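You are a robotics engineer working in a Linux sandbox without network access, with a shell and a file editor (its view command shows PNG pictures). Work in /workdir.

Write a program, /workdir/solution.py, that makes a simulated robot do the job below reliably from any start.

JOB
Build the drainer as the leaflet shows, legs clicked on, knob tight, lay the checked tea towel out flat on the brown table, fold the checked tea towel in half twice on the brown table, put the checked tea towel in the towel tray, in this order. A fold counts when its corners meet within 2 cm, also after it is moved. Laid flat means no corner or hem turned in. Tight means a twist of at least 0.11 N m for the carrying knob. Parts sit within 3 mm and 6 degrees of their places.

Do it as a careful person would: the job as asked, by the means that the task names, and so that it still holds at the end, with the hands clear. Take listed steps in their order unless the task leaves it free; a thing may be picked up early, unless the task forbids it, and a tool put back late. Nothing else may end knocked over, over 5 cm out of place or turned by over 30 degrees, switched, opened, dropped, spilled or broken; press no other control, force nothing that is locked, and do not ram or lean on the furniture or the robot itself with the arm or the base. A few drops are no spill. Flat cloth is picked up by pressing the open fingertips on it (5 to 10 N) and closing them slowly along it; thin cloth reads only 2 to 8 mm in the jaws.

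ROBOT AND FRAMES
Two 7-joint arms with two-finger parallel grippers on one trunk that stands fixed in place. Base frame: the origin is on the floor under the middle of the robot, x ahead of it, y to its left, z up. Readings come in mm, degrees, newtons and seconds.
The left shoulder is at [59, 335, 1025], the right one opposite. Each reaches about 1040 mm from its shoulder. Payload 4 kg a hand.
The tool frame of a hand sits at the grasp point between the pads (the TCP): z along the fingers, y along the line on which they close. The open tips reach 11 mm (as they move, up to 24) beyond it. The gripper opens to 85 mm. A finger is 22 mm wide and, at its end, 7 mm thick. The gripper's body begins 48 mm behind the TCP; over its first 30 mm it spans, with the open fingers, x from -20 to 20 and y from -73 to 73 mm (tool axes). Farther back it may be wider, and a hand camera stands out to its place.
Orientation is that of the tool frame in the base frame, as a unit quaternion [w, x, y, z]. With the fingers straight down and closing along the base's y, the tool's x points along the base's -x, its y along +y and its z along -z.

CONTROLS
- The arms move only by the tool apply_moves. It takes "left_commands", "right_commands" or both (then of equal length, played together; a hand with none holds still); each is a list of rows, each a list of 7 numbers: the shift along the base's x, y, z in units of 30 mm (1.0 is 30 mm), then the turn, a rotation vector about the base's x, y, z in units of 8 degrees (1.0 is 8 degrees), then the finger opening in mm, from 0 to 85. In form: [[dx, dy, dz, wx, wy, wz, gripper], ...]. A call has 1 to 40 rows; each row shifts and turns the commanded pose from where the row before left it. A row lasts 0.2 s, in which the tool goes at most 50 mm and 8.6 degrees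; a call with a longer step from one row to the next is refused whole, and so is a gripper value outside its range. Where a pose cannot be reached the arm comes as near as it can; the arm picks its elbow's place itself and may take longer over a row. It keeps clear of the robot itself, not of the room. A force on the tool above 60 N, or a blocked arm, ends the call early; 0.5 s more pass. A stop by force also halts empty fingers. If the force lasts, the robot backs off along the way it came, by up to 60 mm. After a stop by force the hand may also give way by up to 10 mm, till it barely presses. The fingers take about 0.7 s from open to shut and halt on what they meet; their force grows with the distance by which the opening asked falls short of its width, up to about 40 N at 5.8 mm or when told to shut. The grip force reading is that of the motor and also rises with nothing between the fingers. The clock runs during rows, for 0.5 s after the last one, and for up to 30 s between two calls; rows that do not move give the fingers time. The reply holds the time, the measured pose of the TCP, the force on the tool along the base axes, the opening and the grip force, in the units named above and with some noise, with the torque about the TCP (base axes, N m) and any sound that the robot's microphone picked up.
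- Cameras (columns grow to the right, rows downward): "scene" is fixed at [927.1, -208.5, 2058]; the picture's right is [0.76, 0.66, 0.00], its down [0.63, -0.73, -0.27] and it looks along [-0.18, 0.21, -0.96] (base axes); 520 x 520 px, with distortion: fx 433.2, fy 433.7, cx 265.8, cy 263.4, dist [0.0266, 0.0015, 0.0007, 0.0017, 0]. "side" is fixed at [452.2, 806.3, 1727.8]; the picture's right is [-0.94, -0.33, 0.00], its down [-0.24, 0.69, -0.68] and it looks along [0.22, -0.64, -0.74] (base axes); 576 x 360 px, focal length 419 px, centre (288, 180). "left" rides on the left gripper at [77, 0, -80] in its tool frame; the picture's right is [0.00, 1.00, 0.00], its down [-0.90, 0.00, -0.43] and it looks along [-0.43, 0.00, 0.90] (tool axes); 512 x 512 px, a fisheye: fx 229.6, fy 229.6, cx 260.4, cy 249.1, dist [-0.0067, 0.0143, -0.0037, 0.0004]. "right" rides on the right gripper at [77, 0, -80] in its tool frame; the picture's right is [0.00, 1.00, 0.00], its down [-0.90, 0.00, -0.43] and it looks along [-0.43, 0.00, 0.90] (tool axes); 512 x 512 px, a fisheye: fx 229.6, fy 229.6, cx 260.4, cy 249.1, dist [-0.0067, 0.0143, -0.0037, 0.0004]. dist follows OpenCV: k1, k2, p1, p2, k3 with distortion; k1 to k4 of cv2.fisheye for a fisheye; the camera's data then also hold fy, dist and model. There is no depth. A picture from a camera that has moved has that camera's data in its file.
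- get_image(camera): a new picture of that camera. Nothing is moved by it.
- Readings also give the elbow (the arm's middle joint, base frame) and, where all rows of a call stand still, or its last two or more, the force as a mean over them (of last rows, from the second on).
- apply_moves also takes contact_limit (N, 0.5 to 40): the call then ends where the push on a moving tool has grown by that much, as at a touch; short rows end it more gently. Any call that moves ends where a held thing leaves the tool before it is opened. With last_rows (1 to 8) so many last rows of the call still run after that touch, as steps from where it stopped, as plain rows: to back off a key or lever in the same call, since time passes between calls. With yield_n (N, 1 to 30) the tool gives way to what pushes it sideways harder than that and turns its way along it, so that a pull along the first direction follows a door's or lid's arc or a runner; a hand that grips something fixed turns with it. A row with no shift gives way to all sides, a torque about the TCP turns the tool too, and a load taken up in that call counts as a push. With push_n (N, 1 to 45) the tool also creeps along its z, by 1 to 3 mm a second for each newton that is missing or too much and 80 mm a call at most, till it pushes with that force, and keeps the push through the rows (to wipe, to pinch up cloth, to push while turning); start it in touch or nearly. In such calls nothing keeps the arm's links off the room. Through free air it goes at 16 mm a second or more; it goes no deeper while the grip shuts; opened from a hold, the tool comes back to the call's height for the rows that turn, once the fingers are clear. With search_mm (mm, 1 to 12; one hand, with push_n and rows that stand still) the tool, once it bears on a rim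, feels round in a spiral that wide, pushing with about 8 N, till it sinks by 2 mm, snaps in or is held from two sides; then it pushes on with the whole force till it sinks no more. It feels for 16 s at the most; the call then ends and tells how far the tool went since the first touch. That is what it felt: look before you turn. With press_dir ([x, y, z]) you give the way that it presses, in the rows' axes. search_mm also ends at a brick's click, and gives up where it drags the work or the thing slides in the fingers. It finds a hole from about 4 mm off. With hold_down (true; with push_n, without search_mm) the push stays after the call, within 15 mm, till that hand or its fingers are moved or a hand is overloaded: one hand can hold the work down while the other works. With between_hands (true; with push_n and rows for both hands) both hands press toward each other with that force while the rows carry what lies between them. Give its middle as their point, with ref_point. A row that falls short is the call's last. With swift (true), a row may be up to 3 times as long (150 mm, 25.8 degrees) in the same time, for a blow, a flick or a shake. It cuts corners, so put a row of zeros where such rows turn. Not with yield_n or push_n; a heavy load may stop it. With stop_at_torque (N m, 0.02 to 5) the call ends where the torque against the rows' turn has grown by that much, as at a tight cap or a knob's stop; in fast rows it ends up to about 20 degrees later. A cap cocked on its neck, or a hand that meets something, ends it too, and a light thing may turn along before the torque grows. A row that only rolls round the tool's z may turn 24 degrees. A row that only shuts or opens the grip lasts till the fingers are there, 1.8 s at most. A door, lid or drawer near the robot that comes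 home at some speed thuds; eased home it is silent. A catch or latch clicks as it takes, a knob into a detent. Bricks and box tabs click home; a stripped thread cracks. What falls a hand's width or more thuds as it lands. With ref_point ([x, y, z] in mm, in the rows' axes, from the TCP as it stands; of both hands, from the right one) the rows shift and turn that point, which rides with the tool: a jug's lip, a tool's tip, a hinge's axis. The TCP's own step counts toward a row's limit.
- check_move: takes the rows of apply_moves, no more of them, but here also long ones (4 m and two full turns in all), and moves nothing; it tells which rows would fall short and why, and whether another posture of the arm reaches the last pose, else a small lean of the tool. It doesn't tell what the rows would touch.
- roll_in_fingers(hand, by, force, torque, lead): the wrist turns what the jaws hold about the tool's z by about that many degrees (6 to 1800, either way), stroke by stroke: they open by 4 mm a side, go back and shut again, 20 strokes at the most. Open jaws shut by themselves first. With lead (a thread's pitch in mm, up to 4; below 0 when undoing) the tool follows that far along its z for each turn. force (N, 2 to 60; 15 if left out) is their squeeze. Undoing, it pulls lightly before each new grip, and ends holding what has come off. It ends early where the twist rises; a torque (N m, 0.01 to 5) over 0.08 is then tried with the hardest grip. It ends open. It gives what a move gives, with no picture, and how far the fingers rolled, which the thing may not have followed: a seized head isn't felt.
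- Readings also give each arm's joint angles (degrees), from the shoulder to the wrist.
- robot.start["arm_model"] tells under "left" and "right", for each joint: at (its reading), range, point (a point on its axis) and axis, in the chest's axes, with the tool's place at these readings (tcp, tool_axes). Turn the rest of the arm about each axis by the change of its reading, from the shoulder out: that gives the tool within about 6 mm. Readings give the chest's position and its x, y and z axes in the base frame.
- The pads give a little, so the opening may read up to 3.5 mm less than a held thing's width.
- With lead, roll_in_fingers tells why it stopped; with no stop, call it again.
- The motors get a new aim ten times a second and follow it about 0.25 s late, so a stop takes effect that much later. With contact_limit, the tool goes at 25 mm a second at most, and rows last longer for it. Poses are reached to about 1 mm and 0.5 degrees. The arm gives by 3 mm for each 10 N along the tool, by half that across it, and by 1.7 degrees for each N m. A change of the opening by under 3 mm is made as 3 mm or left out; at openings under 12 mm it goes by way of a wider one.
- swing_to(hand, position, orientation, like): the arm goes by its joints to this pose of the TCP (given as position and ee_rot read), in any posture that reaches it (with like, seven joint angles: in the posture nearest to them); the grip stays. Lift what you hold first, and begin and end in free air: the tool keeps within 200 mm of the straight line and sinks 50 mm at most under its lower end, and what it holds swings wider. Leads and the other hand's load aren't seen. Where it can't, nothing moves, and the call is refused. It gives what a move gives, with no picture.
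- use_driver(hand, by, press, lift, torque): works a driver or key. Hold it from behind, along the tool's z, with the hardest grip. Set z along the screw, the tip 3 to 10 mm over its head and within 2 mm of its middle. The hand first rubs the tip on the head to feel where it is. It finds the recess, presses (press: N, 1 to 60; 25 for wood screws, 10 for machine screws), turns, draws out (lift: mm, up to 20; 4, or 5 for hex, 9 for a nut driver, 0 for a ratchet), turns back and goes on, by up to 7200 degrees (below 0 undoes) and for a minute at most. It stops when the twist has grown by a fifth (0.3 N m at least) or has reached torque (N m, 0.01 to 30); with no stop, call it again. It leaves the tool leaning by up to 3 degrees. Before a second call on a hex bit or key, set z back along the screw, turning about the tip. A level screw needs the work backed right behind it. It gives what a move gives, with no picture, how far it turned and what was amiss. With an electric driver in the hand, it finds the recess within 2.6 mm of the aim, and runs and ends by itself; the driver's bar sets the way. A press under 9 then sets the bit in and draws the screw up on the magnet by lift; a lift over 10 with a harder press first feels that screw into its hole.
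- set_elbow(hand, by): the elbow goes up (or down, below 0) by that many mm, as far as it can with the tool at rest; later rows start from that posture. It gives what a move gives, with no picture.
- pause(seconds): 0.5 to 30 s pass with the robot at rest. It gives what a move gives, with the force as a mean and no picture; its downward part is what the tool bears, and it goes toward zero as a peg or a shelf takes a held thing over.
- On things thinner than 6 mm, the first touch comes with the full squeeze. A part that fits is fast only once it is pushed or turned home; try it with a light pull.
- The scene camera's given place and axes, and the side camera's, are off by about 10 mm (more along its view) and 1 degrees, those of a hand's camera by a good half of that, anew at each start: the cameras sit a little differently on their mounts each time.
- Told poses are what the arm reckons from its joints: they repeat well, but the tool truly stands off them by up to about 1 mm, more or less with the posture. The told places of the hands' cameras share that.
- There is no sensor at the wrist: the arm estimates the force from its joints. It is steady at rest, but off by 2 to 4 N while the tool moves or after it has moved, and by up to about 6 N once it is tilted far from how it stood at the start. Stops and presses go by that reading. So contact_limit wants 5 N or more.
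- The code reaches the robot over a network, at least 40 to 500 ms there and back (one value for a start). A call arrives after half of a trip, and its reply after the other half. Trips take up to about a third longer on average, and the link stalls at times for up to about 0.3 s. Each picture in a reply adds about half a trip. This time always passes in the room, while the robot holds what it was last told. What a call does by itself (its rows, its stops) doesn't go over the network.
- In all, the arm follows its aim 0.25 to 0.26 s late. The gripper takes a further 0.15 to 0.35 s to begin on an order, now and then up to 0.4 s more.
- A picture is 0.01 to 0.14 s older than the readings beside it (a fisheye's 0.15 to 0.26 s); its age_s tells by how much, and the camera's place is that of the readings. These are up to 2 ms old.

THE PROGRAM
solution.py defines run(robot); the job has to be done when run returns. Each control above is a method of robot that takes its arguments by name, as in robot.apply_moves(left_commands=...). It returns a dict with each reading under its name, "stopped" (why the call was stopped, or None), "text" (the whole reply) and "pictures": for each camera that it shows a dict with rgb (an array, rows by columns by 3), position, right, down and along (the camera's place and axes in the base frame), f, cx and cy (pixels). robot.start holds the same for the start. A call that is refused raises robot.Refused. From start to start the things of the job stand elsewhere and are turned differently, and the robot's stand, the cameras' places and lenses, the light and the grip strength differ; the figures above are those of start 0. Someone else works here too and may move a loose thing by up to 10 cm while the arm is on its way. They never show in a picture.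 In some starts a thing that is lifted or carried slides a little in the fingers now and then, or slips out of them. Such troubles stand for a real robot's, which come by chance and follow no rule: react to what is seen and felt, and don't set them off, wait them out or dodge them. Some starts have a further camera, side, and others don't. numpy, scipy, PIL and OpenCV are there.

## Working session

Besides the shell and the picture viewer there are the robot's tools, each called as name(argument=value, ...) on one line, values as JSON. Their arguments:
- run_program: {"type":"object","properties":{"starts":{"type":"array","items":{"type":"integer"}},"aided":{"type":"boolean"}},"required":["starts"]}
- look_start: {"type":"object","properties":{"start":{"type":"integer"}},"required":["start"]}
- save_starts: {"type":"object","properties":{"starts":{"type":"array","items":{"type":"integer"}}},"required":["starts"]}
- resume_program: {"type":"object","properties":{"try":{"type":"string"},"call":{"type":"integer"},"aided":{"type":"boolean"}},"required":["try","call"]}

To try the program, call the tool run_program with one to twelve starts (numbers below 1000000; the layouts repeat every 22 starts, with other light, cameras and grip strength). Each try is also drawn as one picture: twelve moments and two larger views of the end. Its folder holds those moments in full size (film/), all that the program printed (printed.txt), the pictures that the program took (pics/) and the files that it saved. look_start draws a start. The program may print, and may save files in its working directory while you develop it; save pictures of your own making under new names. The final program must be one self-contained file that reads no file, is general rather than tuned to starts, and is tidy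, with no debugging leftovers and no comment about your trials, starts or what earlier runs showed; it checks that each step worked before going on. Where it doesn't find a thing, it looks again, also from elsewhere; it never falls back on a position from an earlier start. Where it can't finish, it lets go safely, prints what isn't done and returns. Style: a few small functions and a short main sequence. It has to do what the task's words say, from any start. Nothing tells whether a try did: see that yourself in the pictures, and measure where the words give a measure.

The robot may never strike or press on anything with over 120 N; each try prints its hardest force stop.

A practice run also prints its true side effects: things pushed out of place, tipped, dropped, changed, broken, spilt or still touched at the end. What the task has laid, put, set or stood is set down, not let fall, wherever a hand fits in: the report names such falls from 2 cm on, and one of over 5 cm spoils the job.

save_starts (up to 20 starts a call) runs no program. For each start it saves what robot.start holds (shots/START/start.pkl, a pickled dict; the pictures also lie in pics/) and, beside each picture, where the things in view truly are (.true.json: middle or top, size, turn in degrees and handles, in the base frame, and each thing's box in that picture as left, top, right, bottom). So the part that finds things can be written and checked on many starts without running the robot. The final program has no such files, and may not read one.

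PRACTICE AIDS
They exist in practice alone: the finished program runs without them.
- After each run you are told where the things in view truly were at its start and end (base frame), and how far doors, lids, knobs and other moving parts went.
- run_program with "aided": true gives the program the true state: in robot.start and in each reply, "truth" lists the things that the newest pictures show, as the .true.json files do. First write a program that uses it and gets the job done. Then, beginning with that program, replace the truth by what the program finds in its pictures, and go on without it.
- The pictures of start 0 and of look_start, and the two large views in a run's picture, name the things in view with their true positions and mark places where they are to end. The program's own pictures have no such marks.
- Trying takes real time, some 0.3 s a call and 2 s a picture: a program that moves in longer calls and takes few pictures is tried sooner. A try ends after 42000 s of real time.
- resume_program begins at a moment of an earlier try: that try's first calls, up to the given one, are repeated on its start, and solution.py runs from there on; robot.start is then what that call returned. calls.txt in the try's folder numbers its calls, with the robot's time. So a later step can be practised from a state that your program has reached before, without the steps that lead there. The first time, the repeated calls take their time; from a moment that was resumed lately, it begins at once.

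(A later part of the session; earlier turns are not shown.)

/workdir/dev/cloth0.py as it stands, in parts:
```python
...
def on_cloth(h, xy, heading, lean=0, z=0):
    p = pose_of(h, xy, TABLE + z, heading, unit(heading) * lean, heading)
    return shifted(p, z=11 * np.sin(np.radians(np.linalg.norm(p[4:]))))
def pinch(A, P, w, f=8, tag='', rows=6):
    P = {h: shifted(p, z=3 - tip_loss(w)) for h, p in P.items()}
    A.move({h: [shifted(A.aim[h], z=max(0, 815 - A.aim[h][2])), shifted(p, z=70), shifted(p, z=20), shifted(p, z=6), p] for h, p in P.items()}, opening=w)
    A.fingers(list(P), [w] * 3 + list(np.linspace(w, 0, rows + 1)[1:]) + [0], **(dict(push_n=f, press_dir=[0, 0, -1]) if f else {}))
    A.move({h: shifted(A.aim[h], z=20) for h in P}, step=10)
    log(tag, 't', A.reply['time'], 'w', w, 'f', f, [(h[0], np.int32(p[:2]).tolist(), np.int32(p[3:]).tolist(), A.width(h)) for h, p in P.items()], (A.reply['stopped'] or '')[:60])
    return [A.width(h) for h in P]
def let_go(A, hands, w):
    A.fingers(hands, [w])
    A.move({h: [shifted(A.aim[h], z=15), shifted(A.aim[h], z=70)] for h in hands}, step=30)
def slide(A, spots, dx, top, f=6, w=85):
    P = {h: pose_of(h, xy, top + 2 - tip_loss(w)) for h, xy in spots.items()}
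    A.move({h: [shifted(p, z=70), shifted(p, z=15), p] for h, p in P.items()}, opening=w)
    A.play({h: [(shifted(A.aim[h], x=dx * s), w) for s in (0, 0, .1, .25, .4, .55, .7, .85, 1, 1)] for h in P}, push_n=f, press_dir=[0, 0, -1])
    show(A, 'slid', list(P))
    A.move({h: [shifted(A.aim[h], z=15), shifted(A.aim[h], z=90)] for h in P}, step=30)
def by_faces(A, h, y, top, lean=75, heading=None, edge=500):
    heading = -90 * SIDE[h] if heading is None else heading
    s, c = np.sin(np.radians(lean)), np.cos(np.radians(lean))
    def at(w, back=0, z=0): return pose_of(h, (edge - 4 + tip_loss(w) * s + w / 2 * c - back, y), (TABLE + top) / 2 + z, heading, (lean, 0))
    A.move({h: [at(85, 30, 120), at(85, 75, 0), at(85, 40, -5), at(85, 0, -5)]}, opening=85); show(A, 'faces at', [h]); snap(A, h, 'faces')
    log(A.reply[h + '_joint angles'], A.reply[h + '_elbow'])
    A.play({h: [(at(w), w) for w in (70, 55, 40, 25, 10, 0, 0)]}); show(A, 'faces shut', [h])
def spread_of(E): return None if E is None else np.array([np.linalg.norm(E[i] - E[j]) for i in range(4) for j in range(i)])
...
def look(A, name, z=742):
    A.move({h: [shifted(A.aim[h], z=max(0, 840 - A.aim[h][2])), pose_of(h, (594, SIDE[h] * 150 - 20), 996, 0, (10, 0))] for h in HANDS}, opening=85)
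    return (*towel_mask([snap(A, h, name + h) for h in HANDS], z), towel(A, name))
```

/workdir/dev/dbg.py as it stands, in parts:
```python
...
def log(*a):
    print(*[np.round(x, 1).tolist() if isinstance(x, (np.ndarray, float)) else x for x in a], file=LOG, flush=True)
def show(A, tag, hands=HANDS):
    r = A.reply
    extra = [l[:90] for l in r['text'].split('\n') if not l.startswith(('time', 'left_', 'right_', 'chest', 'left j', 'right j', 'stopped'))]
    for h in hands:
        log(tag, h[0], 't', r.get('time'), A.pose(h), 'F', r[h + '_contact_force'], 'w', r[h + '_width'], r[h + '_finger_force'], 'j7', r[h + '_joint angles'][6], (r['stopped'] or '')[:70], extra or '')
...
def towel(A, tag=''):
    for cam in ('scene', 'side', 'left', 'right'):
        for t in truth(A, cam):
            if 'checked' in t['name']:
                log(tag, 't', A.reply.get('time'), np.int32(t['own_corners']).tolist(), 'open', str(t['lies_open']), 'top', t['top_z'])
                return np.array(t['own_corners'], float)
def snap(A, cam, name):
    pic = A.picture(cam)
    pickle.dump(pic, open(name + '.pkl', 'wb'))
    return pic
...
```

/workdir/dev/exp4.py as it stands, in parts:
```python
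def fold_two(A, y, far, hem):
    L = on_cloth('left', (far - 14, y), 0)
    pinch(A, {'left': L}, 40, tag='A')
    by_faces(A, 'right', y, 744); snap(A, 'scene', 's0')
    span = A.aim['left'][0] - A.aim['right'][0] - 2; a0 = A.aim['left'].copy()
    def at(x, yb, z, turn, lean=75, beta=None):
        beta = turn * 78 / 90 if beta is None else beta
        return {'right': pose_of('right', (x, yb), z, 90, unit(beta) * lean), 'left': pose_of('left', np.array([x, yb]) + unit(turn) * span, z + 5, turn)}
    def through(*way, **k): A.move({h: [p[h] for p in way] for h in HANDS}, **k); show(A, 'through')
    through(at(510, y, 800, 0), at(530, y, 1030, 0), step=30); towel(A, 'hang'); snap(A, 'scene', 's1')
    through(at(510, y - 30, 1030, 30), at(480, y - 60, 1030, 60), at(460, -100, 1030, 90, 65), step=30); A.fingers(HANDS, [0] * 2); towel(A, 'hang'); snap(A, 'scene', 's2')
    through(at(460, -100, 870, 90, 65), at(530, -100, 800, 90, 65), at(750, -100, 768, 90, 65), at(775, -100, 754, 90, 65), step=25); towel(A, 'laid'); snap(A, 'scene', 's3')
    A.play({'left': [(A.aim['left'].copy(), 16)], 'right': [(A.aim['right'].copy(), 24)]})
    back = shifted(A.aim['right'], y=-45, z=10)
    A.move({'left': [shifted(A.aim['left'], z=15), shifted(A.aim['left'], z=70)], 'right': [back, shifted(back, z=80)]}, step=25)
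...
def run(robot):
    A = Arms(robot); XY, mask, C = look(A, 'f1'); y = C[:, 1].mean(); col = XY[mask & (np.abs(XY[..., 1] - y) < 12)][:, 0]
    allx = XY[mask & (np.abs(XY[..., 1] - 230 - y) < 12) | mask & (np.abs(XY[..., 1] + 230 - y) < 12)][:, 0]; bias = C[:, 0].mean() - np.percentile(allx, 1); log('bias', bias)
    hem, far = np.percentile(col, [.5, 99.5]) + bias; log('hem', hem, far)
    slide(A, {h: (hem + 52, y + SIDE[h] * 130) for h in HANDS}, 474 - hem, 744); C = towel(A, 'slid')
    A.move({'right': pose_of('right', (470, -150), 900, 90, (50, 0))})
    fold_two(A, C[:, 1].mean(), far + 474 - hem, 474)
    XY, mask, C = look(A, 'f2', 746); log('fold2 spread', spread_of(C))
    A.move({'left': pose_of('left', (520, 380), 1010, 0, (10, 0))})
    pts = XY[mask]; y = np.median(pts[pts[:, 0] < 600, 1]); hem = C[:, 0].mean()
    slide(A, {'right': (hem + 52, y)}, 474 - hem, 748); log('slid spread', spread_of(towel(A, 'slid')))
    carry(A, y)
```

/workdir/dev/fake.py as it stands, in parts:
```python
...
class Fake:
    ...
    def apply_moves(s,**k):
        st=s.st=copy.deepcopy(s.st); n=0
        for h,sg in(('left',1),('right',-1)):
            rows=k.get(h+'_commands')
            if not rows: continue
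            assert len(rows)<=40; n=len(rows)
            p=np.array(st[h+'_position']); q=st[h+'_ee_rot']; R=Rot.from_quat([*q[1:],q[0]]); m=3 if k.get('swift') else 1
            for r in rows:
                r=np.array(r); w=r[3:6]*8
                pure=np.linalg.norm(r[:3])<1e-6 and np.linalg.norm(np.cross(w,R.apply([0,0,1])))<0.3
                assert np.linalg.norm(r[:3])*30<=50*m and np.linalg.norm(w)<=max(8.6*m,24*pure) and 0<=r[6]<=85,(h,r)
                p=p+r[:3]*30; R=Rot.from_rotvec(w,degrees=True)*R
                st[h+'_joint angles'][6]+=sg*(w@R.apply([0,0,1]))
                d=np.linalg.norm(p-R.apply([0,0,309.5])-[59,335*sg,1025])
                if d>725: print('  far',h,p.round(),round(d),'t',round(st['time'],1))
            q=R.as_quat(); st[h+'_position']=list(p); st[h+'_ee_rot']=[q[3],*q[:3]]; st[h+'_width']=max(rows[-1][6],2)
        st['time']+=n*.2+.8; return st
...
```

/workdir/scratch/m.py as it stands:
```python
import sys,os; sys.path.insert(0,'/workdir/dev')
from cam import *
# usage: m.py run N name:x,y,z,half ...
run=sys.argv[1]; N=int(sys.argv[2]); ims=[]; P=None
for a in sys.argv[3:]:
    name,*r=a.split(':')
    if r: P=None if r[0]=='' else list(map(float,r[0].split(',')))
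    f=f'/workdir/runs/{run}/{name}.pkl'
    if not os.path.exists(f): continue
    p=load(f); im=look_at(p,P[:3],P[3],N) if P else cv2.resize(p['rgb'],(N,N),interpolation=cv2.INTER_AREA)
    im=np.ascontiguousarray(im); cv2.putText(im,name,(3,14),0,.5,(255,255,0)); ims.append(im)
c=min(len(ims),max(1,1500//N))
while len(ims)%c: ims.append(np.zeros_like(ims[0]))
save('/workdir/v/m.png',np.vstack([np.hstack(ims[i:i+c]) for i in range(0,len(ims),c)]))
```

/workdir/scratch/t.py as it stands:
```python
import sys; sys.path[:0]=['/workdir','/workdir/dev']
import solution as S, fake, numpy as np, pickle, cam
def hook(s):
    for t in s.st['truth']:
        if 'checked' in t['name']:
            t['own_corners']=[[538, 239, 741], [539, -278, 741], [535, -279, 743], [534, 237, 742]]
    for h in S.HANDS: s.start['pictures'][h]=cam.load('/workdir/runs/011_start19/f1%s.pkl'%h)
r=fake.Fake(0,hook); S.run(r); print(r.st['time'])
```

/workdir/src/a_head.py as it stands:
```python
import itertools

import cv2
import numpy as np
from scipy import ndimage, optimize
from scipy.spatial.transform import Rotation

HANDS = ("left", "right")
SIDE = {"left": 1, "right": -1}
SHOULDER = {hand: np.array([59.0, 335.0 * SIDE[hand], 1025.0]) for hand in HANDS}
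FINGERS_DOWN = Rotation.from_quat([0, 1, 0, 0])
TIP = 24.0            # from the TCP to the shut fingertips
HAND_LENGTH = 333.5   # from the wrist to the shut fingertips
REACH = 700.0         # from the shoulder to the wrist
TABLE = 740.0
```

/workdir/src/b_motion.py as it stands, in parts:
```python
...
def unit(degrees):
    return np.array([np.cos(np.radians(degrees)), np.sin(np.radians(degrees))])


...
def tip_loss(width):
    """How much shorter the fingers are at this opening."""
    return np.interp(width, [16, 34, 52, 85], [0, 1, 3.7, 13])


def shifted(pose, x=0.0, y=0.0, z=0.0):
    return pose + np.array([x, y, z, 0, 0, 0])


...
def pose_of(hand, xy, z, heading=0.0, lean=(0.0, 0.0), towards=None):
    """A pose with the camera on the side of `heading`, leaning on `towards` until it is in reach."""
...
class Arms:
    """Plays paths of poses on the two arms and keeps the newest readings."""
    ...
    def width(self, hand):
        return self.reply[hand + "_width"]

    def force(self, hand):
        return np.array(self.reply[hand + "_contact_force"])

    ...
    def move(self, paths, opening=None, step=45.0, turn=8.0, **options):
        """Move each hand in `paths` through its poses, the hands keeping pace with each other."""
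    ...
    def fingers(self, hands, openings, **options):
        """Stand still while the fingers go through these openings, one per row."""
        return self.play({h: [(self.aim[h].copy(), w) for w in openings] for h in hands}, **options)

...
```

```bash
cd /workdir; cat runs/013_start19/log.txt | cut -c1-200;  python3 scratch/m.py 013_start19 370 s0:600,-20,760,250 s1:600,-20,920,250 s2:460,-20,900,250 s3:650,-20,760,250 f2right:650,-20,745,200 faces:500,-20,740,120 s4:800,-420,900,250 s5:680,-420,760,220 end:680,-420,750,200
```

```text
f1 t 146.1 [[540, 236, 741], [537, -281, 741], [535, -280, 744], [534, 235, 743]] open 0.51 top 753.0
bias 2.5
hem 528.5 714.5
slid l t 152.1 [528.5, 107.3, 728.2, 180.0, 0.2, 0.0] F [1.6, 0.0, 6.4] w 85.3 1.3 j7 5.5  
slid r t 152.1 [526.4, -151.5, 728.9, -179.8, 0.2, 0.0] F [2.4, -0.3, 6.4] w 85.3 0.5 j7 13.6  
slid t 154.2 [[486, 236, 741], [489, -280, 741], [486, -279, 744], [481, 235, 743]] open 0.5 top 753.0
A t 165.8 w 40 f 8 [('l', [646, -22], [180, 0, 0], 3.1)] 
faces at r t 170.3 [518.8, -21.7, 737.7, -89.9, 74.7, 0.1] F [-0.9, -0.1, -0.1] w 85.3 0.0 j7 63.8  
[90.0, 80.5, 29.6, 118.3, -67.5, -50.3, 63.8] [66.2, 86.2, 1091.0]
faces shut r t 172.4 [496.1, -21.5, 743.4, -89.9, 74.9, 0.1] F [-1.9, 1.3, 2.6] w 2.3 41.9 j7 64.1  
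through l t 175.1 [677.8, -21.7, 1034.8, 180.0, 14.3, -8.4] F [-2.0, -1.3, -0.3] w 3.1 42.0 j7 -18.0  
through r t 175.1 [530.5, -21.8, 1030.5, -89.9, 74.8, -0.0] F [0.1, 1.7, 0.6] w 2.3 41.6 j7 108.9  
hang t 175.1 [[513, -12, 794], [517, -35, 793], [500, -59, 812], [501, 13, 807]] open 0.07 top 1049.0
through l t 177.2 [637.9, 22.7, 1034.3, 209.9, 7.8, -4.4] F [0.0, -0.2, 1.2] w 3.1 41.8 j7 -44.2  ['right hand out of reach, approached as far as the arm can: row 5 (row 5: joint 4 at its en']
through r t 177.2 [513.5, -47.6, 1031.4, -90.1, 68.8, 28.1] F [-0.3, 1.1, 1.4] w 2.3 41.7 j7 72.5  ['right hand out of reach, approached as far as the arm can: row 5 (row 5: joint 4 at its en']
hang t 178.2 [[483, -55, 801], [508, -66, 788], [499, -77, 800], [462, -53, 823]] open 0.07 top 1050.0
through l t 185.3 [774.2, 47.7, 759.5, 269.9, 12.1, -4.5] F [-2.0, -2.2, 1.4] w 3.1 41.8 j7 -94.5  
through r t 185.3 [774.2, -99.3, 754.7, -89.9, 13.4, 63.8] F [-1.2, 0.5, 7.0] w 2.3 42.0 j7 119.1  
laid t 185.3 [[552, -114, 741], [597, -98, 741], [599, -112, 741], [568, -133, 741]] open 0.21 top 790.0
f2 t 193.1 [[549, -128, 741], [599, -129, 741], [596, -142, 741], [558, -145, 741]] open 0.25 top 771.0
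fold2 spread [50.0, 49.0, 13.3, 19.2, 44.0, 38.1]
slid r t 200.3 [527.1, -119.4, 731.5, -180.1, 0.3, 0.5] F [3.1, 1.1, 5.4] w 85.5 1.9 j7 -22.2  
slid t 201.8 [[451, -130, 739], [501, -129, 741], [498, -142, 741], [458, -144, 739]] open 0.26 top 771.0
slid spread [50.0, 48.5, 13.3, 15.7, 45.6, 40.1]
faces at r t 208.7 [520.3, -120.6, 738.5, -89.7, 74.8, 0.1] F [-0.6, 1.2, 1.7] w 85.3 0.1 j7 51.9  
[72.2, 82.4, 16.8, 131.4, -54.8, -76.1, 51.9] [193.0, 65.9, 1079.0]
faces shut r t 210.8 [496.8, -119.7, 746.0, -90.0, 75.2, 0.0] F [-1.8, 1.4, 4.4] w 5.7 41.3 j7 51.2  
hang r t 217.3 [830.5, -420.2, 1040.0, -89.9, 60.0, 0.1] F [-0.8, 1.8, 1.5] w 5.7 42.1 j7 53.7  
carry hang t 217.3 [[786, -431, 1061], [830, -429, 1038], [829, -442, 1038], [793, -446, 1063]] open 0.09 top 1063.0
in tray r t 221.7 [590.2, -420.0, 761.8, -89.8, 20.0, -0.1] F [2.1, 1.4, 4.1] w 5.7 42.0 j7 61.6  
in tray t 221.7 [[570, -431, 806], [588, -429, 761], [589, -442, 760], [579, -446, 803]] open 0.22 top 806.0
end t 227.3 [[542, -432, 774], [569, -427, 745], [575, -444, 746], [544, -444, 765]] open 0.23 top 781.0
end spread [39.9, 44.9, 18.1, 15.1, 36.2, 36.4]
```

View /workdir/v/m.png

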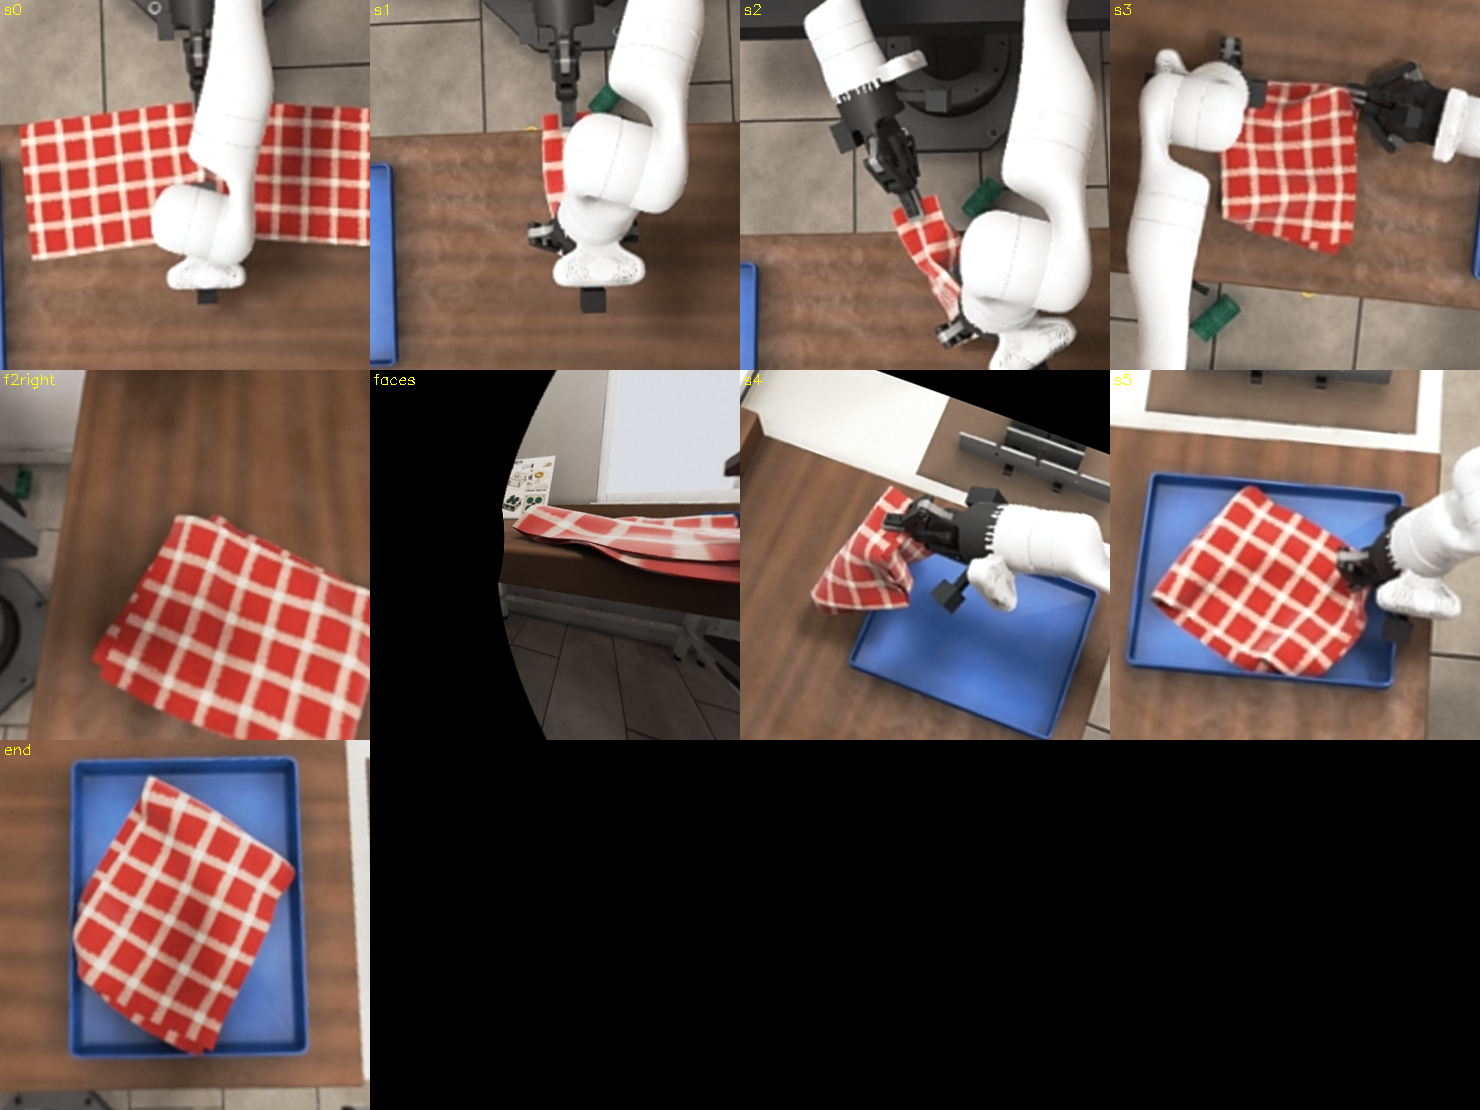

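```bash
cd /workdir; sed -i "s/if d>725: print/if d>725 or d<300: print/" dev/fake.py
python3 - <<'E'
s=open('/workdir/dev/exp4.py').read()
s=s.replace("through(at(510, y, 800, 0), at(530, y, 1030, 0), step=30); towel(A, 'hang'); snap(A, 'scene', 's1')","through(at(520, y, 800, 0), at(590, y, 1030, 0), step=30); towel(A, 'hang'); snap(A, 'scene', 's1')")
s=s.replace("through(at(510, y - 30, 1030, 30), at(480, y - 60, 1030, 60), at(460, -100, 1030, 90, 65), step=30)","through(at(610, y - 30, 1030, 30, 70), at(580, y - 60, 1030, 60, 65), at(520, -100, 1030, 90, 65), at(460, -100, 1030, 90, 65), step=30)")
a=s.index("    A = Arms(robot); XY"); b=s.index("    slide(A, {h: (hem + 52")
s=s[:a]+"    A = Arms(robot); y = -22; hem, far = 528.5, 714.5\n"+s[b:]
s=s.replace("pts = XY[mask]; y = np.median(pts[pts[:, 0] < 600, 1]); hem = C[:, 0].mean()","y = C[:, 1].mean() + 93; hem = np.percentile(XY[mask & (np.abs(XY[..., 1] - y) < 12)][:, 0], .5) + 2.5; log('hem', hem)")
open('/workdir/dev/exp4.py','w').write(s)
E
cat src/a_head.py src/b_motion.py src/c_camera.py dev/dbg.py dev/cloth0.py dev/exp4.py > solution.py; cd scratch; python3 t.py
```

```text
  far right [ 462. -150.  906.] 290 t 10.4
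  far right [ 457. -150.  911.] 273 t 10.4
  far right [ 452. -150.  915.] 258 t 10.4
  far right [ 455. -118.  904.] 263 t 20.4
  far right [458. -85. 892.] 280 t 20.4
80.00000000000001
```

resume_program(try="011_start19", call=61, aided=true)

```text
start 19: the program crashed; ended at 206 s after 36 calls; force stops 0; side effects: cd leg on the floor; cd cup on the floor; cd leg on the floor; cd cup on the floor; cd leg on the floor; cd cup on the floor; picture: runs/014_start19/film.png
truly, at the start (base frame, mm): drainer base middle [614.0, 406.0, 754.0], turned -84.0 degrees; hole plate middle [817.0, 376.0, 755.0], turned -84.0 degrees; cutlery cup middle [711.0, 206.0, 789.0], turned -69.0 degrees; cutlery cup middle [636.0, 123.0, 789.0], turned -75.0 degrees; cutlery cup middle [713.0, 98.0, 789.0], turned -90.0 degrees; cutlery cup middle [653.0, -121.0, 789.0], turned -111.0 degrees; marker ring middle [596.0, -49.0, 744.0], turned -72.0 degrees; drainer leg middle [593.0, 234.0, 773.0], turned -121.0 degrees; drainer leg middle [530.0, 199.0, 773.0], turned -105.0 degrees; drainer leg middle [565.0, 168.0, 773.0], turned -104.0 degrees; drainer leg middle [681.0, -3.0, 773.0], turned -67.0 degrees; carrying knob middle [599.0, 10.0, 773.0], turned -84.0 degrees; checked tea towel middle [820.0, -42.0, 759.0], its own corners [[788.0, -34.0, 741.0], [814.0, -189.0, 741.0], [760.0, 1.0, 767.0], [782.0, 147.0, 746.0]], 17% lying open; brown table top [810.0, -10.0, 740.0], turned -90.0 degrees; towel tray top [695.0, -420.0, 744.0], turned -90.0 degrees; towel tray middle [695.0, -420.0, 755.0], turned -90.0 degrees
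truly, at the end (base frame, mm): drainer base middle [614.0, 406.0, 754.0], turned -84.0 degrees; hole plate middle [817.0, 376.0, 755.0], turned -84.0 degrees; cutlery cup middle [50.0, 542.0, 26.0], turned -177.0 degrees; cutlery cup middle [539.0, 229.0, 26.0], turned -46.0 degrees; cutlery cup middle [267.0, 597.0, 26.0], turned 176.0 degrees; cutlery cup middle [343.0, 74.0, 26.0], turned -132.0 degrees; marker ring middle [421.0, -115.0, 4.0], turned -12.0 degrees; drainer leg middle [466.0, 71.0, 8.0], turned 161.0 degrees; drainer leg middle [404.0, 126.0, 8.0], turned -24.0 degrees; drainer leg middle [465.0, 241.0, 8.0], turned -26.0 degrees; drainer leg middle [513.0, 16.0, 8.0], turned 137.0 degrees; carrying knob middle [435.0, -416.0, 13.0], turned 1.0 degrees; checked tea towel middle [610.0, -34.0, 745.0], its own corners [[477.0, -116.0, 736.0], [478.0, -94.0, 741.0], [480.0, -95.0, 738.0], [486.0, -128.0, 741.0]], 27% lying open; brown table top [810.0, -10.0, 740.0], turned -90.0 degrees; towel tray top [695.0, -420.0, 744.0], turned -90.0 degrees
Traceback (most recent call last):
  File "solution.py", line 304, in run
    carry(A, y)
    ~~~~~^^^^^^
  File "solution.py", line 289, in carry
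    h = 'right'; by_faces(A, h, y, 748)
                 ~~~~~~~~^^^^^^^^^^^^^^
  File "solution.py", line 262, in by_faces
    A.play({h: [(at(w), w) for w in (70, 55, 40, 25, 10, 0, 0)]}); show(A, 'faces shut', [h])
    ~~~~~~^^^^^^^^^^^^^^^^^^^^^^^^^^^^^^^^^^^^^^^^^^^^^^^^^^^^^^^
  File "solution.py", line 113, in play
    reply = self.robot.apply_moves(**commands, **options)
Refused: row 1 steps farther than a row can; nothing moved
```

```bash
cd /workdir; cat runs/014_start19/log.txt | cut -c1-170;  python3 scratch/m.py 014_start19 300 s2:460,-20,900,250 s3:650,-20,760,250 f2right:650,-20,745,200 s4:800,-420,900,250 end:680,-420,750,200
```

```text
slid l t 150.5 [527.3, 107.1, 728.4, 180.0, 0.2, 0.0] F [2.6, -0.7, 7.7] w 85.3 2.0 j7 5.7  
slid r t 150.5 [526.5, -151.5, 728.9, -180.0, 0.2, 0.0] F [4.6, -1.1, 6.5] w 85.3 0.5 j7 13.9  
slid t 152.0 [[495, 236, 741], [482, -280, 739], [479, -279, 743], [490, 235, 743]] open 0.5 top 753.0
A t 163.7 w 40 f 8 [('l', [646, -22], [180, 0, 0], 2.9)] 
faces at r t 167.5 [519.8, -22.5, 736.5, -90.1, 74.9, -0.4] F [-0.2, 2.0, 0.3] w 85.3 0.0 j7 63.6  
[90.3, 81.1, 30.0, 118.1, -67.8, -49.8, 63.6] [64.1, 86.1, 1086.9]
faces shut r t 169.6 [495.9, -21.1, 743.2, -89.8, 75.1, -0.0] F [-1.8, 1.3, 2.2] w 2.3 42.0 j7 64.2  
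through l t 172.8 [738.2, -21.0, 1034.6, 179.8, 21.7, -11.4] F [-2.3, -0.1, -1.3] w 2.9 41.7 j7 -14.8  
through r t 172.8 [590.6, -21.3, 1030.3, -89.8, 75.0, -0.1] F [0.3, 2.6, 0.3] w 2.3 41.5 j7 101.1  
hang t 172.8 [[583, -13, 791], [576, -28, 799], [574, -33, 802], [571, 12, 803]] open 0.06 top 1047.0
through l t 177.5 [460.3, 48.3, 1035.3, 270.0, 0.2, -0.2] F [-0.2, -2.2, -0.2] w 2.9 41.8 j7 -100.8  
through r t 177.5 [460.8, -99.9, 1030.5, -90.0, 13.9, 63.7] F [0.0, 0.3, 5.2] w 2.3 41.7 j7 -29.6  
hang t 178.5 [[429, -141, 819], [440, -106, 786], [453, -113, 794], [416, -157, 847]] open 0.06 top 1062.0
through l t 183.9 [775.4, 47.3, 759.3, 270.1, 12.2, -4.9] F [-0.7, -2.0, -0.5] w 2.9 41.9 j7 -94.7  
through r t 183.9 [774.6, -99.9, 754.0, -90.1, 13.5, 63.5] F [-2.4, 0.6, 6.3] w 2.3 41.7 j7 -42.7  
laid t 183.9 [[542, -118, 741], [538, -97, 742], [540, -99, 741], [558, -132, 741]] open 0.26 top 789.0
f2 t 191.7 [[530, -114, 741], [528, -93, 742], [530, -94, 741], [545, -129, 741]] open 0.27 top 773.0
fold2 spread [21.1, 20.0, 2.4, 21.2, 39.8, 38.1]
hem 542.5
slid r t 199.8 [526.1, -14.8, 731.2, -180.1, 0.0, 0.1] F [0.2, 0.9, 4.1] w 85.3 1.1 j7 -168.2  
slid t 201.3 [[477, -116, 736], [478, -94, 741], [480, -95, 738], [486, -128, 741]] open 0.27 top 773.0
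slid spread [22.6, 21.3, 3.7, 15.8, 34.9, 33.7]
faces at r t 205.6 [499.8, -15.4, 850.9, -115.7, 53.5, -0.1] F [-0.7, 0.5, 1.3] w 85.3 0.0 j7 -106.4  ['right hand out of reach, approached as far as the arm can: row 12 
[98.7, 118.0, 130.0, 124.9, 74.0, -84.6, -106.4] [20.0, 36.9, 823.2]
```

View /workdir/v/m.png

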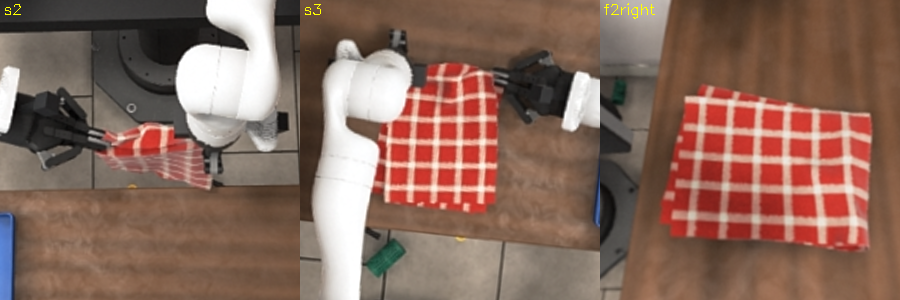

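```bash
cd /workdir; cat > dev/exp5.py <<'E'
def lengths(A):
    C = towel(A, '  ')
    return np.array([C[0, 1] - C[1, 1], C[3, 1] - C[2, 1]])
def trial(A, h, xy, w, f, rows, head=0):
    p = shifted(on_cloth(h, xy, head), z=5 - tip_loss(w)); before = lengths(A)
    A.move({h: [shifted(p, z=50), shifted(p, z=8), p]}, opening=w); push = dict(push_n=f, press_dir=[0, 0, -1])
    A.fingers([h], [w] * 2 + list(np.linspace(w, 0, rows + 1)[1:]) + [0], **push)
    log('TRIAL', xy, w, f, rows, 'gathered bottom/top', before - lengths(A), 'width', A.width(h), 'F', A.force(h))
    A.fingers([h], list(np.linspace(0, w, 6)[1:]), push_n=6, press_dir=[0, 0, -1])
    A.move({h: shifted(A.aim[h], z=50)}); log('   left', before - lengths(A))
def run(robot):
    A = Arms(robot); A.move({'left': pose_of('left', (520, 380), 1010, 0, (10, 0)), 'right': pose_of('right', (600, 100), 850)})
    for y, w, f, rows in ((150, 60, 8, 8), (-190, 60, 18, 8), (65, 85, 8, 10), (-105, 85, 18, 10), (-20, 40, 5, 12)):
        trial(A, 'right', (620, y), w, f, rows)
E
cat src/a_head.py src/b_motion.py src/c_camera.py dev/dbg.py dev/cloth0.py dev/exp5.py > solution.py; cd scratch; python3 t.py
```

```text
47.4
```

resume_program(try="011_start19", call=61, aided=true)

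```text
start 19: the program ran to its end; ended at 203 s after 36 calls; force stops 0; side effects: cd leg on the floor; cd cup on the floor; cd leg on the floor; cd cup on the floor; cd leg on the floor; cd cup on the floor; picture: runs/015_start19/film.png
truly, at the start (base frame, mm): drainer base middle [614.0, 406.0, 754.0], turned -84.0 degrees; hole plate middle [817.0, 376.0, 755.0], turned -84.0 degrees; cutlery cup middle [711.0, 206.0, 789.0], turned -69.0 degrees; cutlery cup middle [636.0, 123.0, 789.0], turned -75.0 degrees; cutlery cup middle [713.0, 98.0, 789.0], turned -90.0 degrees; cutlery cup middle [653.0, -121.0, 789.0], turned -111.0 degrees; marker ring middle [596.0, -49.0, 744.0], turned -72.0 degrees; drainer leg middle [593.0, 234.0, 773.0], turned -121.0 degrees; drainer leg middle [530.0, 199.0, 773.0], turned -105.0 degrees; drainer leg middle [565.0, 168.0, 773.0], turned -104.0 degrees; drainer leg middle [681.0, -3.0, 773.0], turned -67.0 degrees; carrying knob middle [599.0, 10.0, 773.0], turned -84.0 degrees; checked tea towel middle [820.0, -42.0, 759.0], its own corners [[788.0, -34.0, 741.0], [814.0, -189.0, 741.0], [760.0, 1.0, 767.0], [782.0, 147.0, 746.0]], 17% lying open; brown table top [810.0, -10.0, 740.0], turned -90.0 degrees; towel tray top [695.0, -420.0, 744.0], turned -90.0 degrees; towel tray middle [695.0, -420.0, 755.0], turned -90.0 degrees
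truly, at the end (base frame, mm): drainer base middle [614.0, 406.0, 754.0], turned -84.0 degrees; hole plate middle [817.0, 376.0, 755.0], turned -84.0 degrees; cutlery cup middle [50.0, 542.0, 26.0], turned -177.0 degrees; cutlery cup middle [539.0, 229.0, 26.0], turned -46.0 degrees; cutlery cup middle [267.0, 597.0, 26.0], turned 176.0 degrees; cutlery cup middle [343.0, 74.0, 26.0], turned -132.0 degrees; marker ring middle [421.0, -115.0, 4.0], turned -12.0 degrees; drainer leg middle [466.0, 71.0, 8.0], turned 161.0 degrees; drainer leg middle [404.0, 126.0, 8.0], turned -24.0 degrees; drainer leg middle [465.0, 241.0, 8.0], turned -26.0 degrees; drainer leg middle [513.0, 16.0, 8.0], turned 137.0 degrees; carrying knob middle [435.0, -416.0, 13.0], turned 1.0 degrees; checked tea towel middle [623.0, -16.0, 746.0], its own corners [[540.0, 217.0, 741.0], [540.0, -228.0, 741.0], [536.0, -226.0, 743.0], [536.0, 208.0, 743.0]], 43% lying open; brown table top [810.0, -10.0, 740.0], turned -90.0 degrees; towel tray top [695.0, -420.0, 744.0], turned -90.0 degrees; towel tray middle [695.0, -420.0, 755.0], turned -90.0 degrees
```

```bash
cd /workdir; cat runs/015_start19/log.txt | cut -c1-170
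```

```text
   t 147.7 [[540, 236, 741], [537, -281, 741], [535, -280, 744], [534, 235, 743]] open 0.51 top 753.0
   t 154.1 [[556, 225, 741], [535, -252, 741], [532, -250, 744], [557, 226, 748]] open 0.45 top 774.0
TRIAL (620, 150) 60 8 8 gathered bottom/top [40.0, 39.0] width 3.9 F [0.4, 1.9, 7.6]
   t 158.3 [[536, 236, 741], [535, -252, 741], [532, -250, 744], [537, 239, 745]] open 0.48 top 762.0
   left [29.0, 26.0]
   t 158.3 [[536, 236, 741], [535, -252, 741], [532, -250, 744], [537, 239, 745]] open 0.48 top 762.0
   t 164.9 [[533, 231, 741], [544, -221, 753], [566, -234, 781], [533, 232, 743]] open 0.44 top 802.0
TRIAL (620, -190) 60 18 8 gathered bottom/top [36.0, 23.0] width 3.1 F [-0.3, -0.6, 19.0]
   t 168.8 [[533, 231, 741], [533, -246, 741], [530, -246, 744], [533, 232, 743]] open 0.47 top 772.0
   left [11.0, 11.0]
   t 168.8 [[533, 231, 741], [533, -246, 741], [530, -246, 744], [533, 232, 743]] open 0.47 top 772.0
   t 176.9 [[541, 205, 741], [536, -241, 741], [532, -240, 743], [542, 201, 743]] open 0.43 top 786.0
TRIAL (620, 65) 85 8 10 gathered bottom/top [31.0, 37.0] width 9.6 F [-0.5, -1.0, 8.9]
   t 181.5 [[540, 219, 741], [536, -241, 741], [532, -240, 743], [541, 215, 743]] open 0.44 top 764.0
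   left [17.0, 23.0]
   t 181.5 [[540, 219, 741], [536, -241, 741], [532, -240, 743], [541, 215, 743]] open 0.44 top 764.0
   t 189.9 [[540, 219, 741], [542, -207, 741], [538, -206, 744], [540, 214, 743]] open 0.4 top 785.0
TRIAL (620, -105) 85 18 10 gathered bottom/top [34.0, 35.0] width 3.9 F [1.4, -4.7, 17.9]
   t 193.7 [[540, 219, 741], [540, -228, 741], [536, -226, 743], [540, 214, 743]] open 0.42 top 768.0
   left [13.0, 15.0]
   t 193.7 [[540, 219, 741], [540, -228, 741], [536, -226, 743], [540, 214, 743]] open 0.42 top 768.0
   t 199.3 [[540, 217, 741], [540, -228, 741], [536, -226, 743], [536, 207, 743]] open 0.42 top 777.0
TRIAL (620, -20) 40 5 12 gathered bottom/top [2.0, 7.0] width 3.1 F [0.8, 1.6, 5.2]
   t 202.5 [[540, 217, 741], [540, -228, 741], [536, -226, 743], [536, 208, 743]] open 0.43 top 776.0
   left [2.0, 6.0]
```

```bash
cd /workdir; cat >> dev/cloth0.py <<'E'
def carry(A, y):
    h = 'right'; by_faces(A, h, y, 748)
    def at(x, y, z, lean=75): return pose_of(h, (x, y), z, 90, (lean, 0))
    A.move({h: [at(520, y, 800), at(660, y, 1040), at(830, -420, 1040, 60)]}, step=30); A.fingers([h], [0] * 2); show(A, 'hang', [h]); towel(A, 'carry hang'); snap(A, 'scene', 's4')
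    A.move({h: [at(825, -420, 985, 58), at(780, -420, 920, 50), at(640, -420, 795, 30), at(592, -420, 758, 22)]}, step=25); show(A, 'in tray', [h]); towel(A, 'in tray')
    let_go(A, [h], 26)
    A.move({h: pose_of(h, (594, -420), 996, 0, (10, 0))}, opening=85); snap(A, h, 'end'); log('end spread', spread_of(towel(A, 'end')))
def fold_two_F(A, y, far, hem, w=56, f=10):
    L = on_cloth('left', (far - 16, y), 0, 0, 1); R = on_cloth('right', (hem + 18, y), 0, L[4] + 3, 1)
    for k in range(3):
        widths = pinch(A, {'left': L, 'right': R}, w, f, 'fold2', rows=8); show(A, 'pinched'); towel(A, 'pinched')
        if True or widths[0] > .8 and 2.6 < widths[1] < 7: break
    span = A.aim['left'][0] - A.aim['right'][0]
    def at(x, y, z, turn): return {h: pose_of(h, np.array([x, y]) + unit(turn) * span / 2 * SIDE[h], z, turn, unit(0) * 6 * (turn < 80), 0) for h in HANDS}
    def through(*way, **k): A.move({h: [p[h] for p in way] for h in HANDS}, **k); show(A, 'through')
    through(at(600, y, 900, 0), at(570, y, 1030, 0), step=30); towel(A, 'hang'); snap(A, 'scene', 's1')
    through(at(540, y - 10, 1030, 30), at(500, y - 30, 1030, 60), at(460, -60, 1030, 90), step=30); A.fingers(HANDS, [0] * 2); towel(A, 'hang'); snap(A, 'scene', 's2')
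    through(at(460, -60, 870, 90), at(530, -60, 800, 90), at(745, -60, 768, 90), at(765, -60, 754, 90), step=25); towel(A, 'laid')
    let_go(A, HANDS, 22)
E
cat > dev/exp4.py <<'E'
def run(robot):
    A = Arms(robot); y = -22; hem, far = 528.5, 714.5
    fold_two_F(A, y, far, hem)
    XY, mask, C = look(A, 'f2', 746); log('fold2 spread', spread_of(C))
    A.move({'left': pose_of('left', (520, 380), 1010, 0, (10, 0))})
    y = C[:, 1].mean() + 93; hem = np.percentile(XY[mask & (np.abs(XY[..., 1] - y) < 12)][:, 0], .5) + 2.5; log('hem', hem)
    slide(A, {'right': (hem + 70, y)}, 472 - hem, 748, 8); log('slid spread', spread_of(towel(A, 'slid')))
    carry(A, y)
E
cat src/a_head.py src/b_motion.py src/c_camera.py dev/dbg.py dev/cloth0.py dev/exp4.py > solution.py; cd scratch; python3 t.py
```

```text
63.199999999999996
```

resume_program(try="011_start19", call=61, aided=true)

```text
start 19: the program ran to its end; ended at 213 s after 38 calls; force stops 0; side effects: cd leg on the floor; cd cup on the floor; cd leg on the floor; cd cup on the floor; cd leg on the floor; cd cup on the floor; picture: runs/016_start19/film.png
truly, at the start (base frame, mm): drainer base middle [614.0, 406.0, 754.0], turned -84.0 degrees; hole plate middle [817.0, 376.0, 755.0], turned -84.0 degrees; cutlery cup middle [711.0, 206.0, 789.0], turned -69.0 degrees; cutlery cup middle [636.0, 123.0, 789.0], turned -75.0 degrees; cutlery cup middle [713.0, 98.0, 789.0], turned -90.0 degrees; cutlery cup middle [653.0, -121.0, 789.0], turned -111.0 degrees; marker ring middle [596.0, -49.0, 744.0], turned -72.0 degrees; drainer leg middle [593.0, 234.0, 773.0], turned -121.0 degrees; drainer leg middle [530.0, 199.0, 773.0], turned -105.0 degrees; drainer leg middle [565.0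, 168.0, 773.0], turned -104.0 degrees; drainer leg middle [681.0, -3.0, 773.0], turned -67.0 degrees; carrying knob middle [599.0, 10.0, 773.0], turned -84.0 degrees; checked tea towel middle [820.0, -42.0, 759.0], its own corners [[788.0, -34.0, 741.0], [814.0, -189.0, 741.0], [760.0, 1.0, 767.0], [782.0, 147.0, 746.0]], 17% lying open; brown table top [810.0, -10.0, 740.0], turned -90.0 degrees; towel tray top [695.0, -420.0, 744.0], turned -90.0 degrees; towel tray middle [695.0, -420.0, 755.0], turned -90.0 degrees
truly, at the end (base frame, mm): drainer base middle [614.0, 406.0, 754.0], turned -84.0 degrees; hole plate middle [817.0, 376.0, 755.0], turned -84.0 degrees; cutlery cup middle [50.0, 542.0, 26.0], turned -177.0 degrees; cutlery cup middle [539.0, 229.0, 26.0], turned -46.0 degrees; cutlery cup middle [267.0, 597.0, 26.0], turned 176.0 degrees; cutlery cup middle [343.0, 74.0, 26.0], turned -132.0 degrees; marker ring middle [421.0, -115.0, 4.0], turned -12.0 degrees; drainer leg middle [466.0, 71.0, 8.0], turned 161.0 degrees; drainer leg middle [404.0, 126.0, 8.0], turned -24.0 degrees; drainer leg middle [465.0, 241.0, 8.0], turned -26.0 degrees; drainer leg middle [513.0, 16.0, 8.0], turned 137.0 degrees; carrying knob middle [435.0, -416.0, 13.0], turned 1.0 degrees; checked tea towel middle [679.0, -428.0, 749.0], its own corners [[549.0, -502.0, 757.0], [552.0, -487.0, 745.0], [570.0, -457.0, 745.0], [565.0, -516.0, 762.0]], 25% lying open; brown table top [810.0, -10.0, 740.0], turned -90.0 degrees; towel tray top [695.0, -420.0, 744.0], turned -90.0 degrees; towel tray middle [695.0, -420.0, 755.0], turned -90.0 degrees
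```

```bash
cd /workdir; cat runs/016_start19/log.txt | cut -c1-190;  python3 scratch/m.py 016_start19 300 s1:570,-20,900,250 s2:460,-60,900,250 f2right:650,-60,745,200 s4:800,-420,900,250 end:680,-420,750,200
```

```text
fold2 t 157.1 w 56 f 10 [('l', [698, -22], [180, 7, 0], 3.6), ('r', [546, -22], [-180, 10, 0], 9.6)] 
pinched l t 157.1 [698.4, -22.6, 754.0, 180.0, 6.9, -0.2] F [-0.9, 0.7, -0.3] w 3.6 41.5 j7 -37.6  
pinched r t 157.1 [545.5, -21.5, 757.7, -180.0, 10.2, -0.1] F [1.5, 0.2, -0.2] w 9.6 37.3 j7 -3.8  
pinched t 157.1 [[550, 212, 741], [532, -255, 741], [530, -253, 744], [542, 207, 742]] open 0.45 top 775.0
through l t 161.8 [646.8, -17.4, 1030.1, 180.2, 12.2, 0.0] F [11.6, 0.0, 2.0] w 3.6 41.5 j7 -49.6  
through r t 161.8 [489.2, -20.3, 1029.7, -179.7, 7.6, 0.0] F [-10.2, -0.1, -2.2] w 9.6 37.8 j7 -17.2  
hang t 161.8 [[508, -10, 783], [488, -21, 781], [481, -28, 788], [488, -11, 800]] open 0.04 top 1045.0
through l t 165.0 [458.8, 15.1, 1029.1, 269.7, -0.1, 2.4] F [-1.0, 5.0, -2.6] w 3.1 41.5 j7 -156.8  
through r t 165.0 [465.3, -141.0, 1033.5, -90.2, 0.4, -0.4] F [0.8, -4.7, 2.7] w 3.6 13.3 j7 75.8  
hang t 165.9 [[455, -128, 782], [465, -141, 780], [468, -155, 795], [458, -152, 802]] open 0.04 top 1051.0
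through l t 170.9 [765.5, 17.6, 756.4, 270.2, 14.5, 1.2] F [-1.6, 3.7, -0.7] w 3.1 42.1 j7 -135.6  
through r t 170.9 [765.3, -136.7, 752.7, -89.8, 6.6, -0.9] F [-0.9, -3.1, 2.7] w 3.6 13.9 j7 82.2  
laid t 170.9 [[527, -124, 744], [527, -133, 743], [543, -148, 741], [539, -139, 746]] open 0.24 top 774.0
f2 t 177.6 [[527, -124, 744], [527, -133, 743], [543, -148, 741], [539, -139, 746]] open 0.27 top 761.0
fold2 spread [9.1, 29.0, 22.0, 19.3, 13.7, 11.0]
hem 548.5
slid r t 184.7 [544.1, -41.4, 730.6, -180.1, 0.0, 0.0] F [4.0, -0.1, 6.8] w 85.3 1.2 j7 -0.9  
slid t 186.4 [[465, -124, 719], [466, -133, 717], [479, -148, 726], [468, -139, 736]] open 0.26 top 757.0
slid spread [9.3, 28.7, 21.8, 22.9, 20.0, 17.4]
faces at r t 192.1 [519.8, -42.9, 737.9, -89.8, 75.0, 0.0] F [-0.7, 0.9, 1.6] w 85.3 0.1 j7 58.3  
[89.2, 81.8, 29.7, 121.5, -63.8, -52.3, 58.3] [71.9, 87.0, 1081.8]
faces shut r t 194.2 [496.6, -42.7, 745.3, -89.9, 75.4, 0.3] F [0.0, 1.6, 3.5] w 3.9 41.7 j7 58.4  
hang r t 201.4 [829.6, -419.5, 1039.2, -89.8, 60.0, 0.2] F [-0.6, 1.0, -1.4] w 3.9 42.0 j7 56.1  
carry hang t 201.4 [[769, -439, 1002], [765, -425, 986], [787, -420, 962], [773, -454, 1006]] open 0.07 top 1059.0
in tray r t 205.8 [593.3, -420.0, 760.8, -90.0, 22.4, -0.1] F [1.9, 0.9, 4.6] w 3.9 41.6 j7 58.6  
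in tray t 205.8 [[554, -495, 784], [555, -476, 745], [571, -455, 745], [566, -510, 776]] open 0.24 top 794.0
end t 212.6 [[549, -502, 757], [552, -487, 745], [570, -457, 745], [565, -516, 762]] open 0.25 top 771.0
end spread [19.4, 51.1, 35.0, 21.8, 36.0, 61.6]
```

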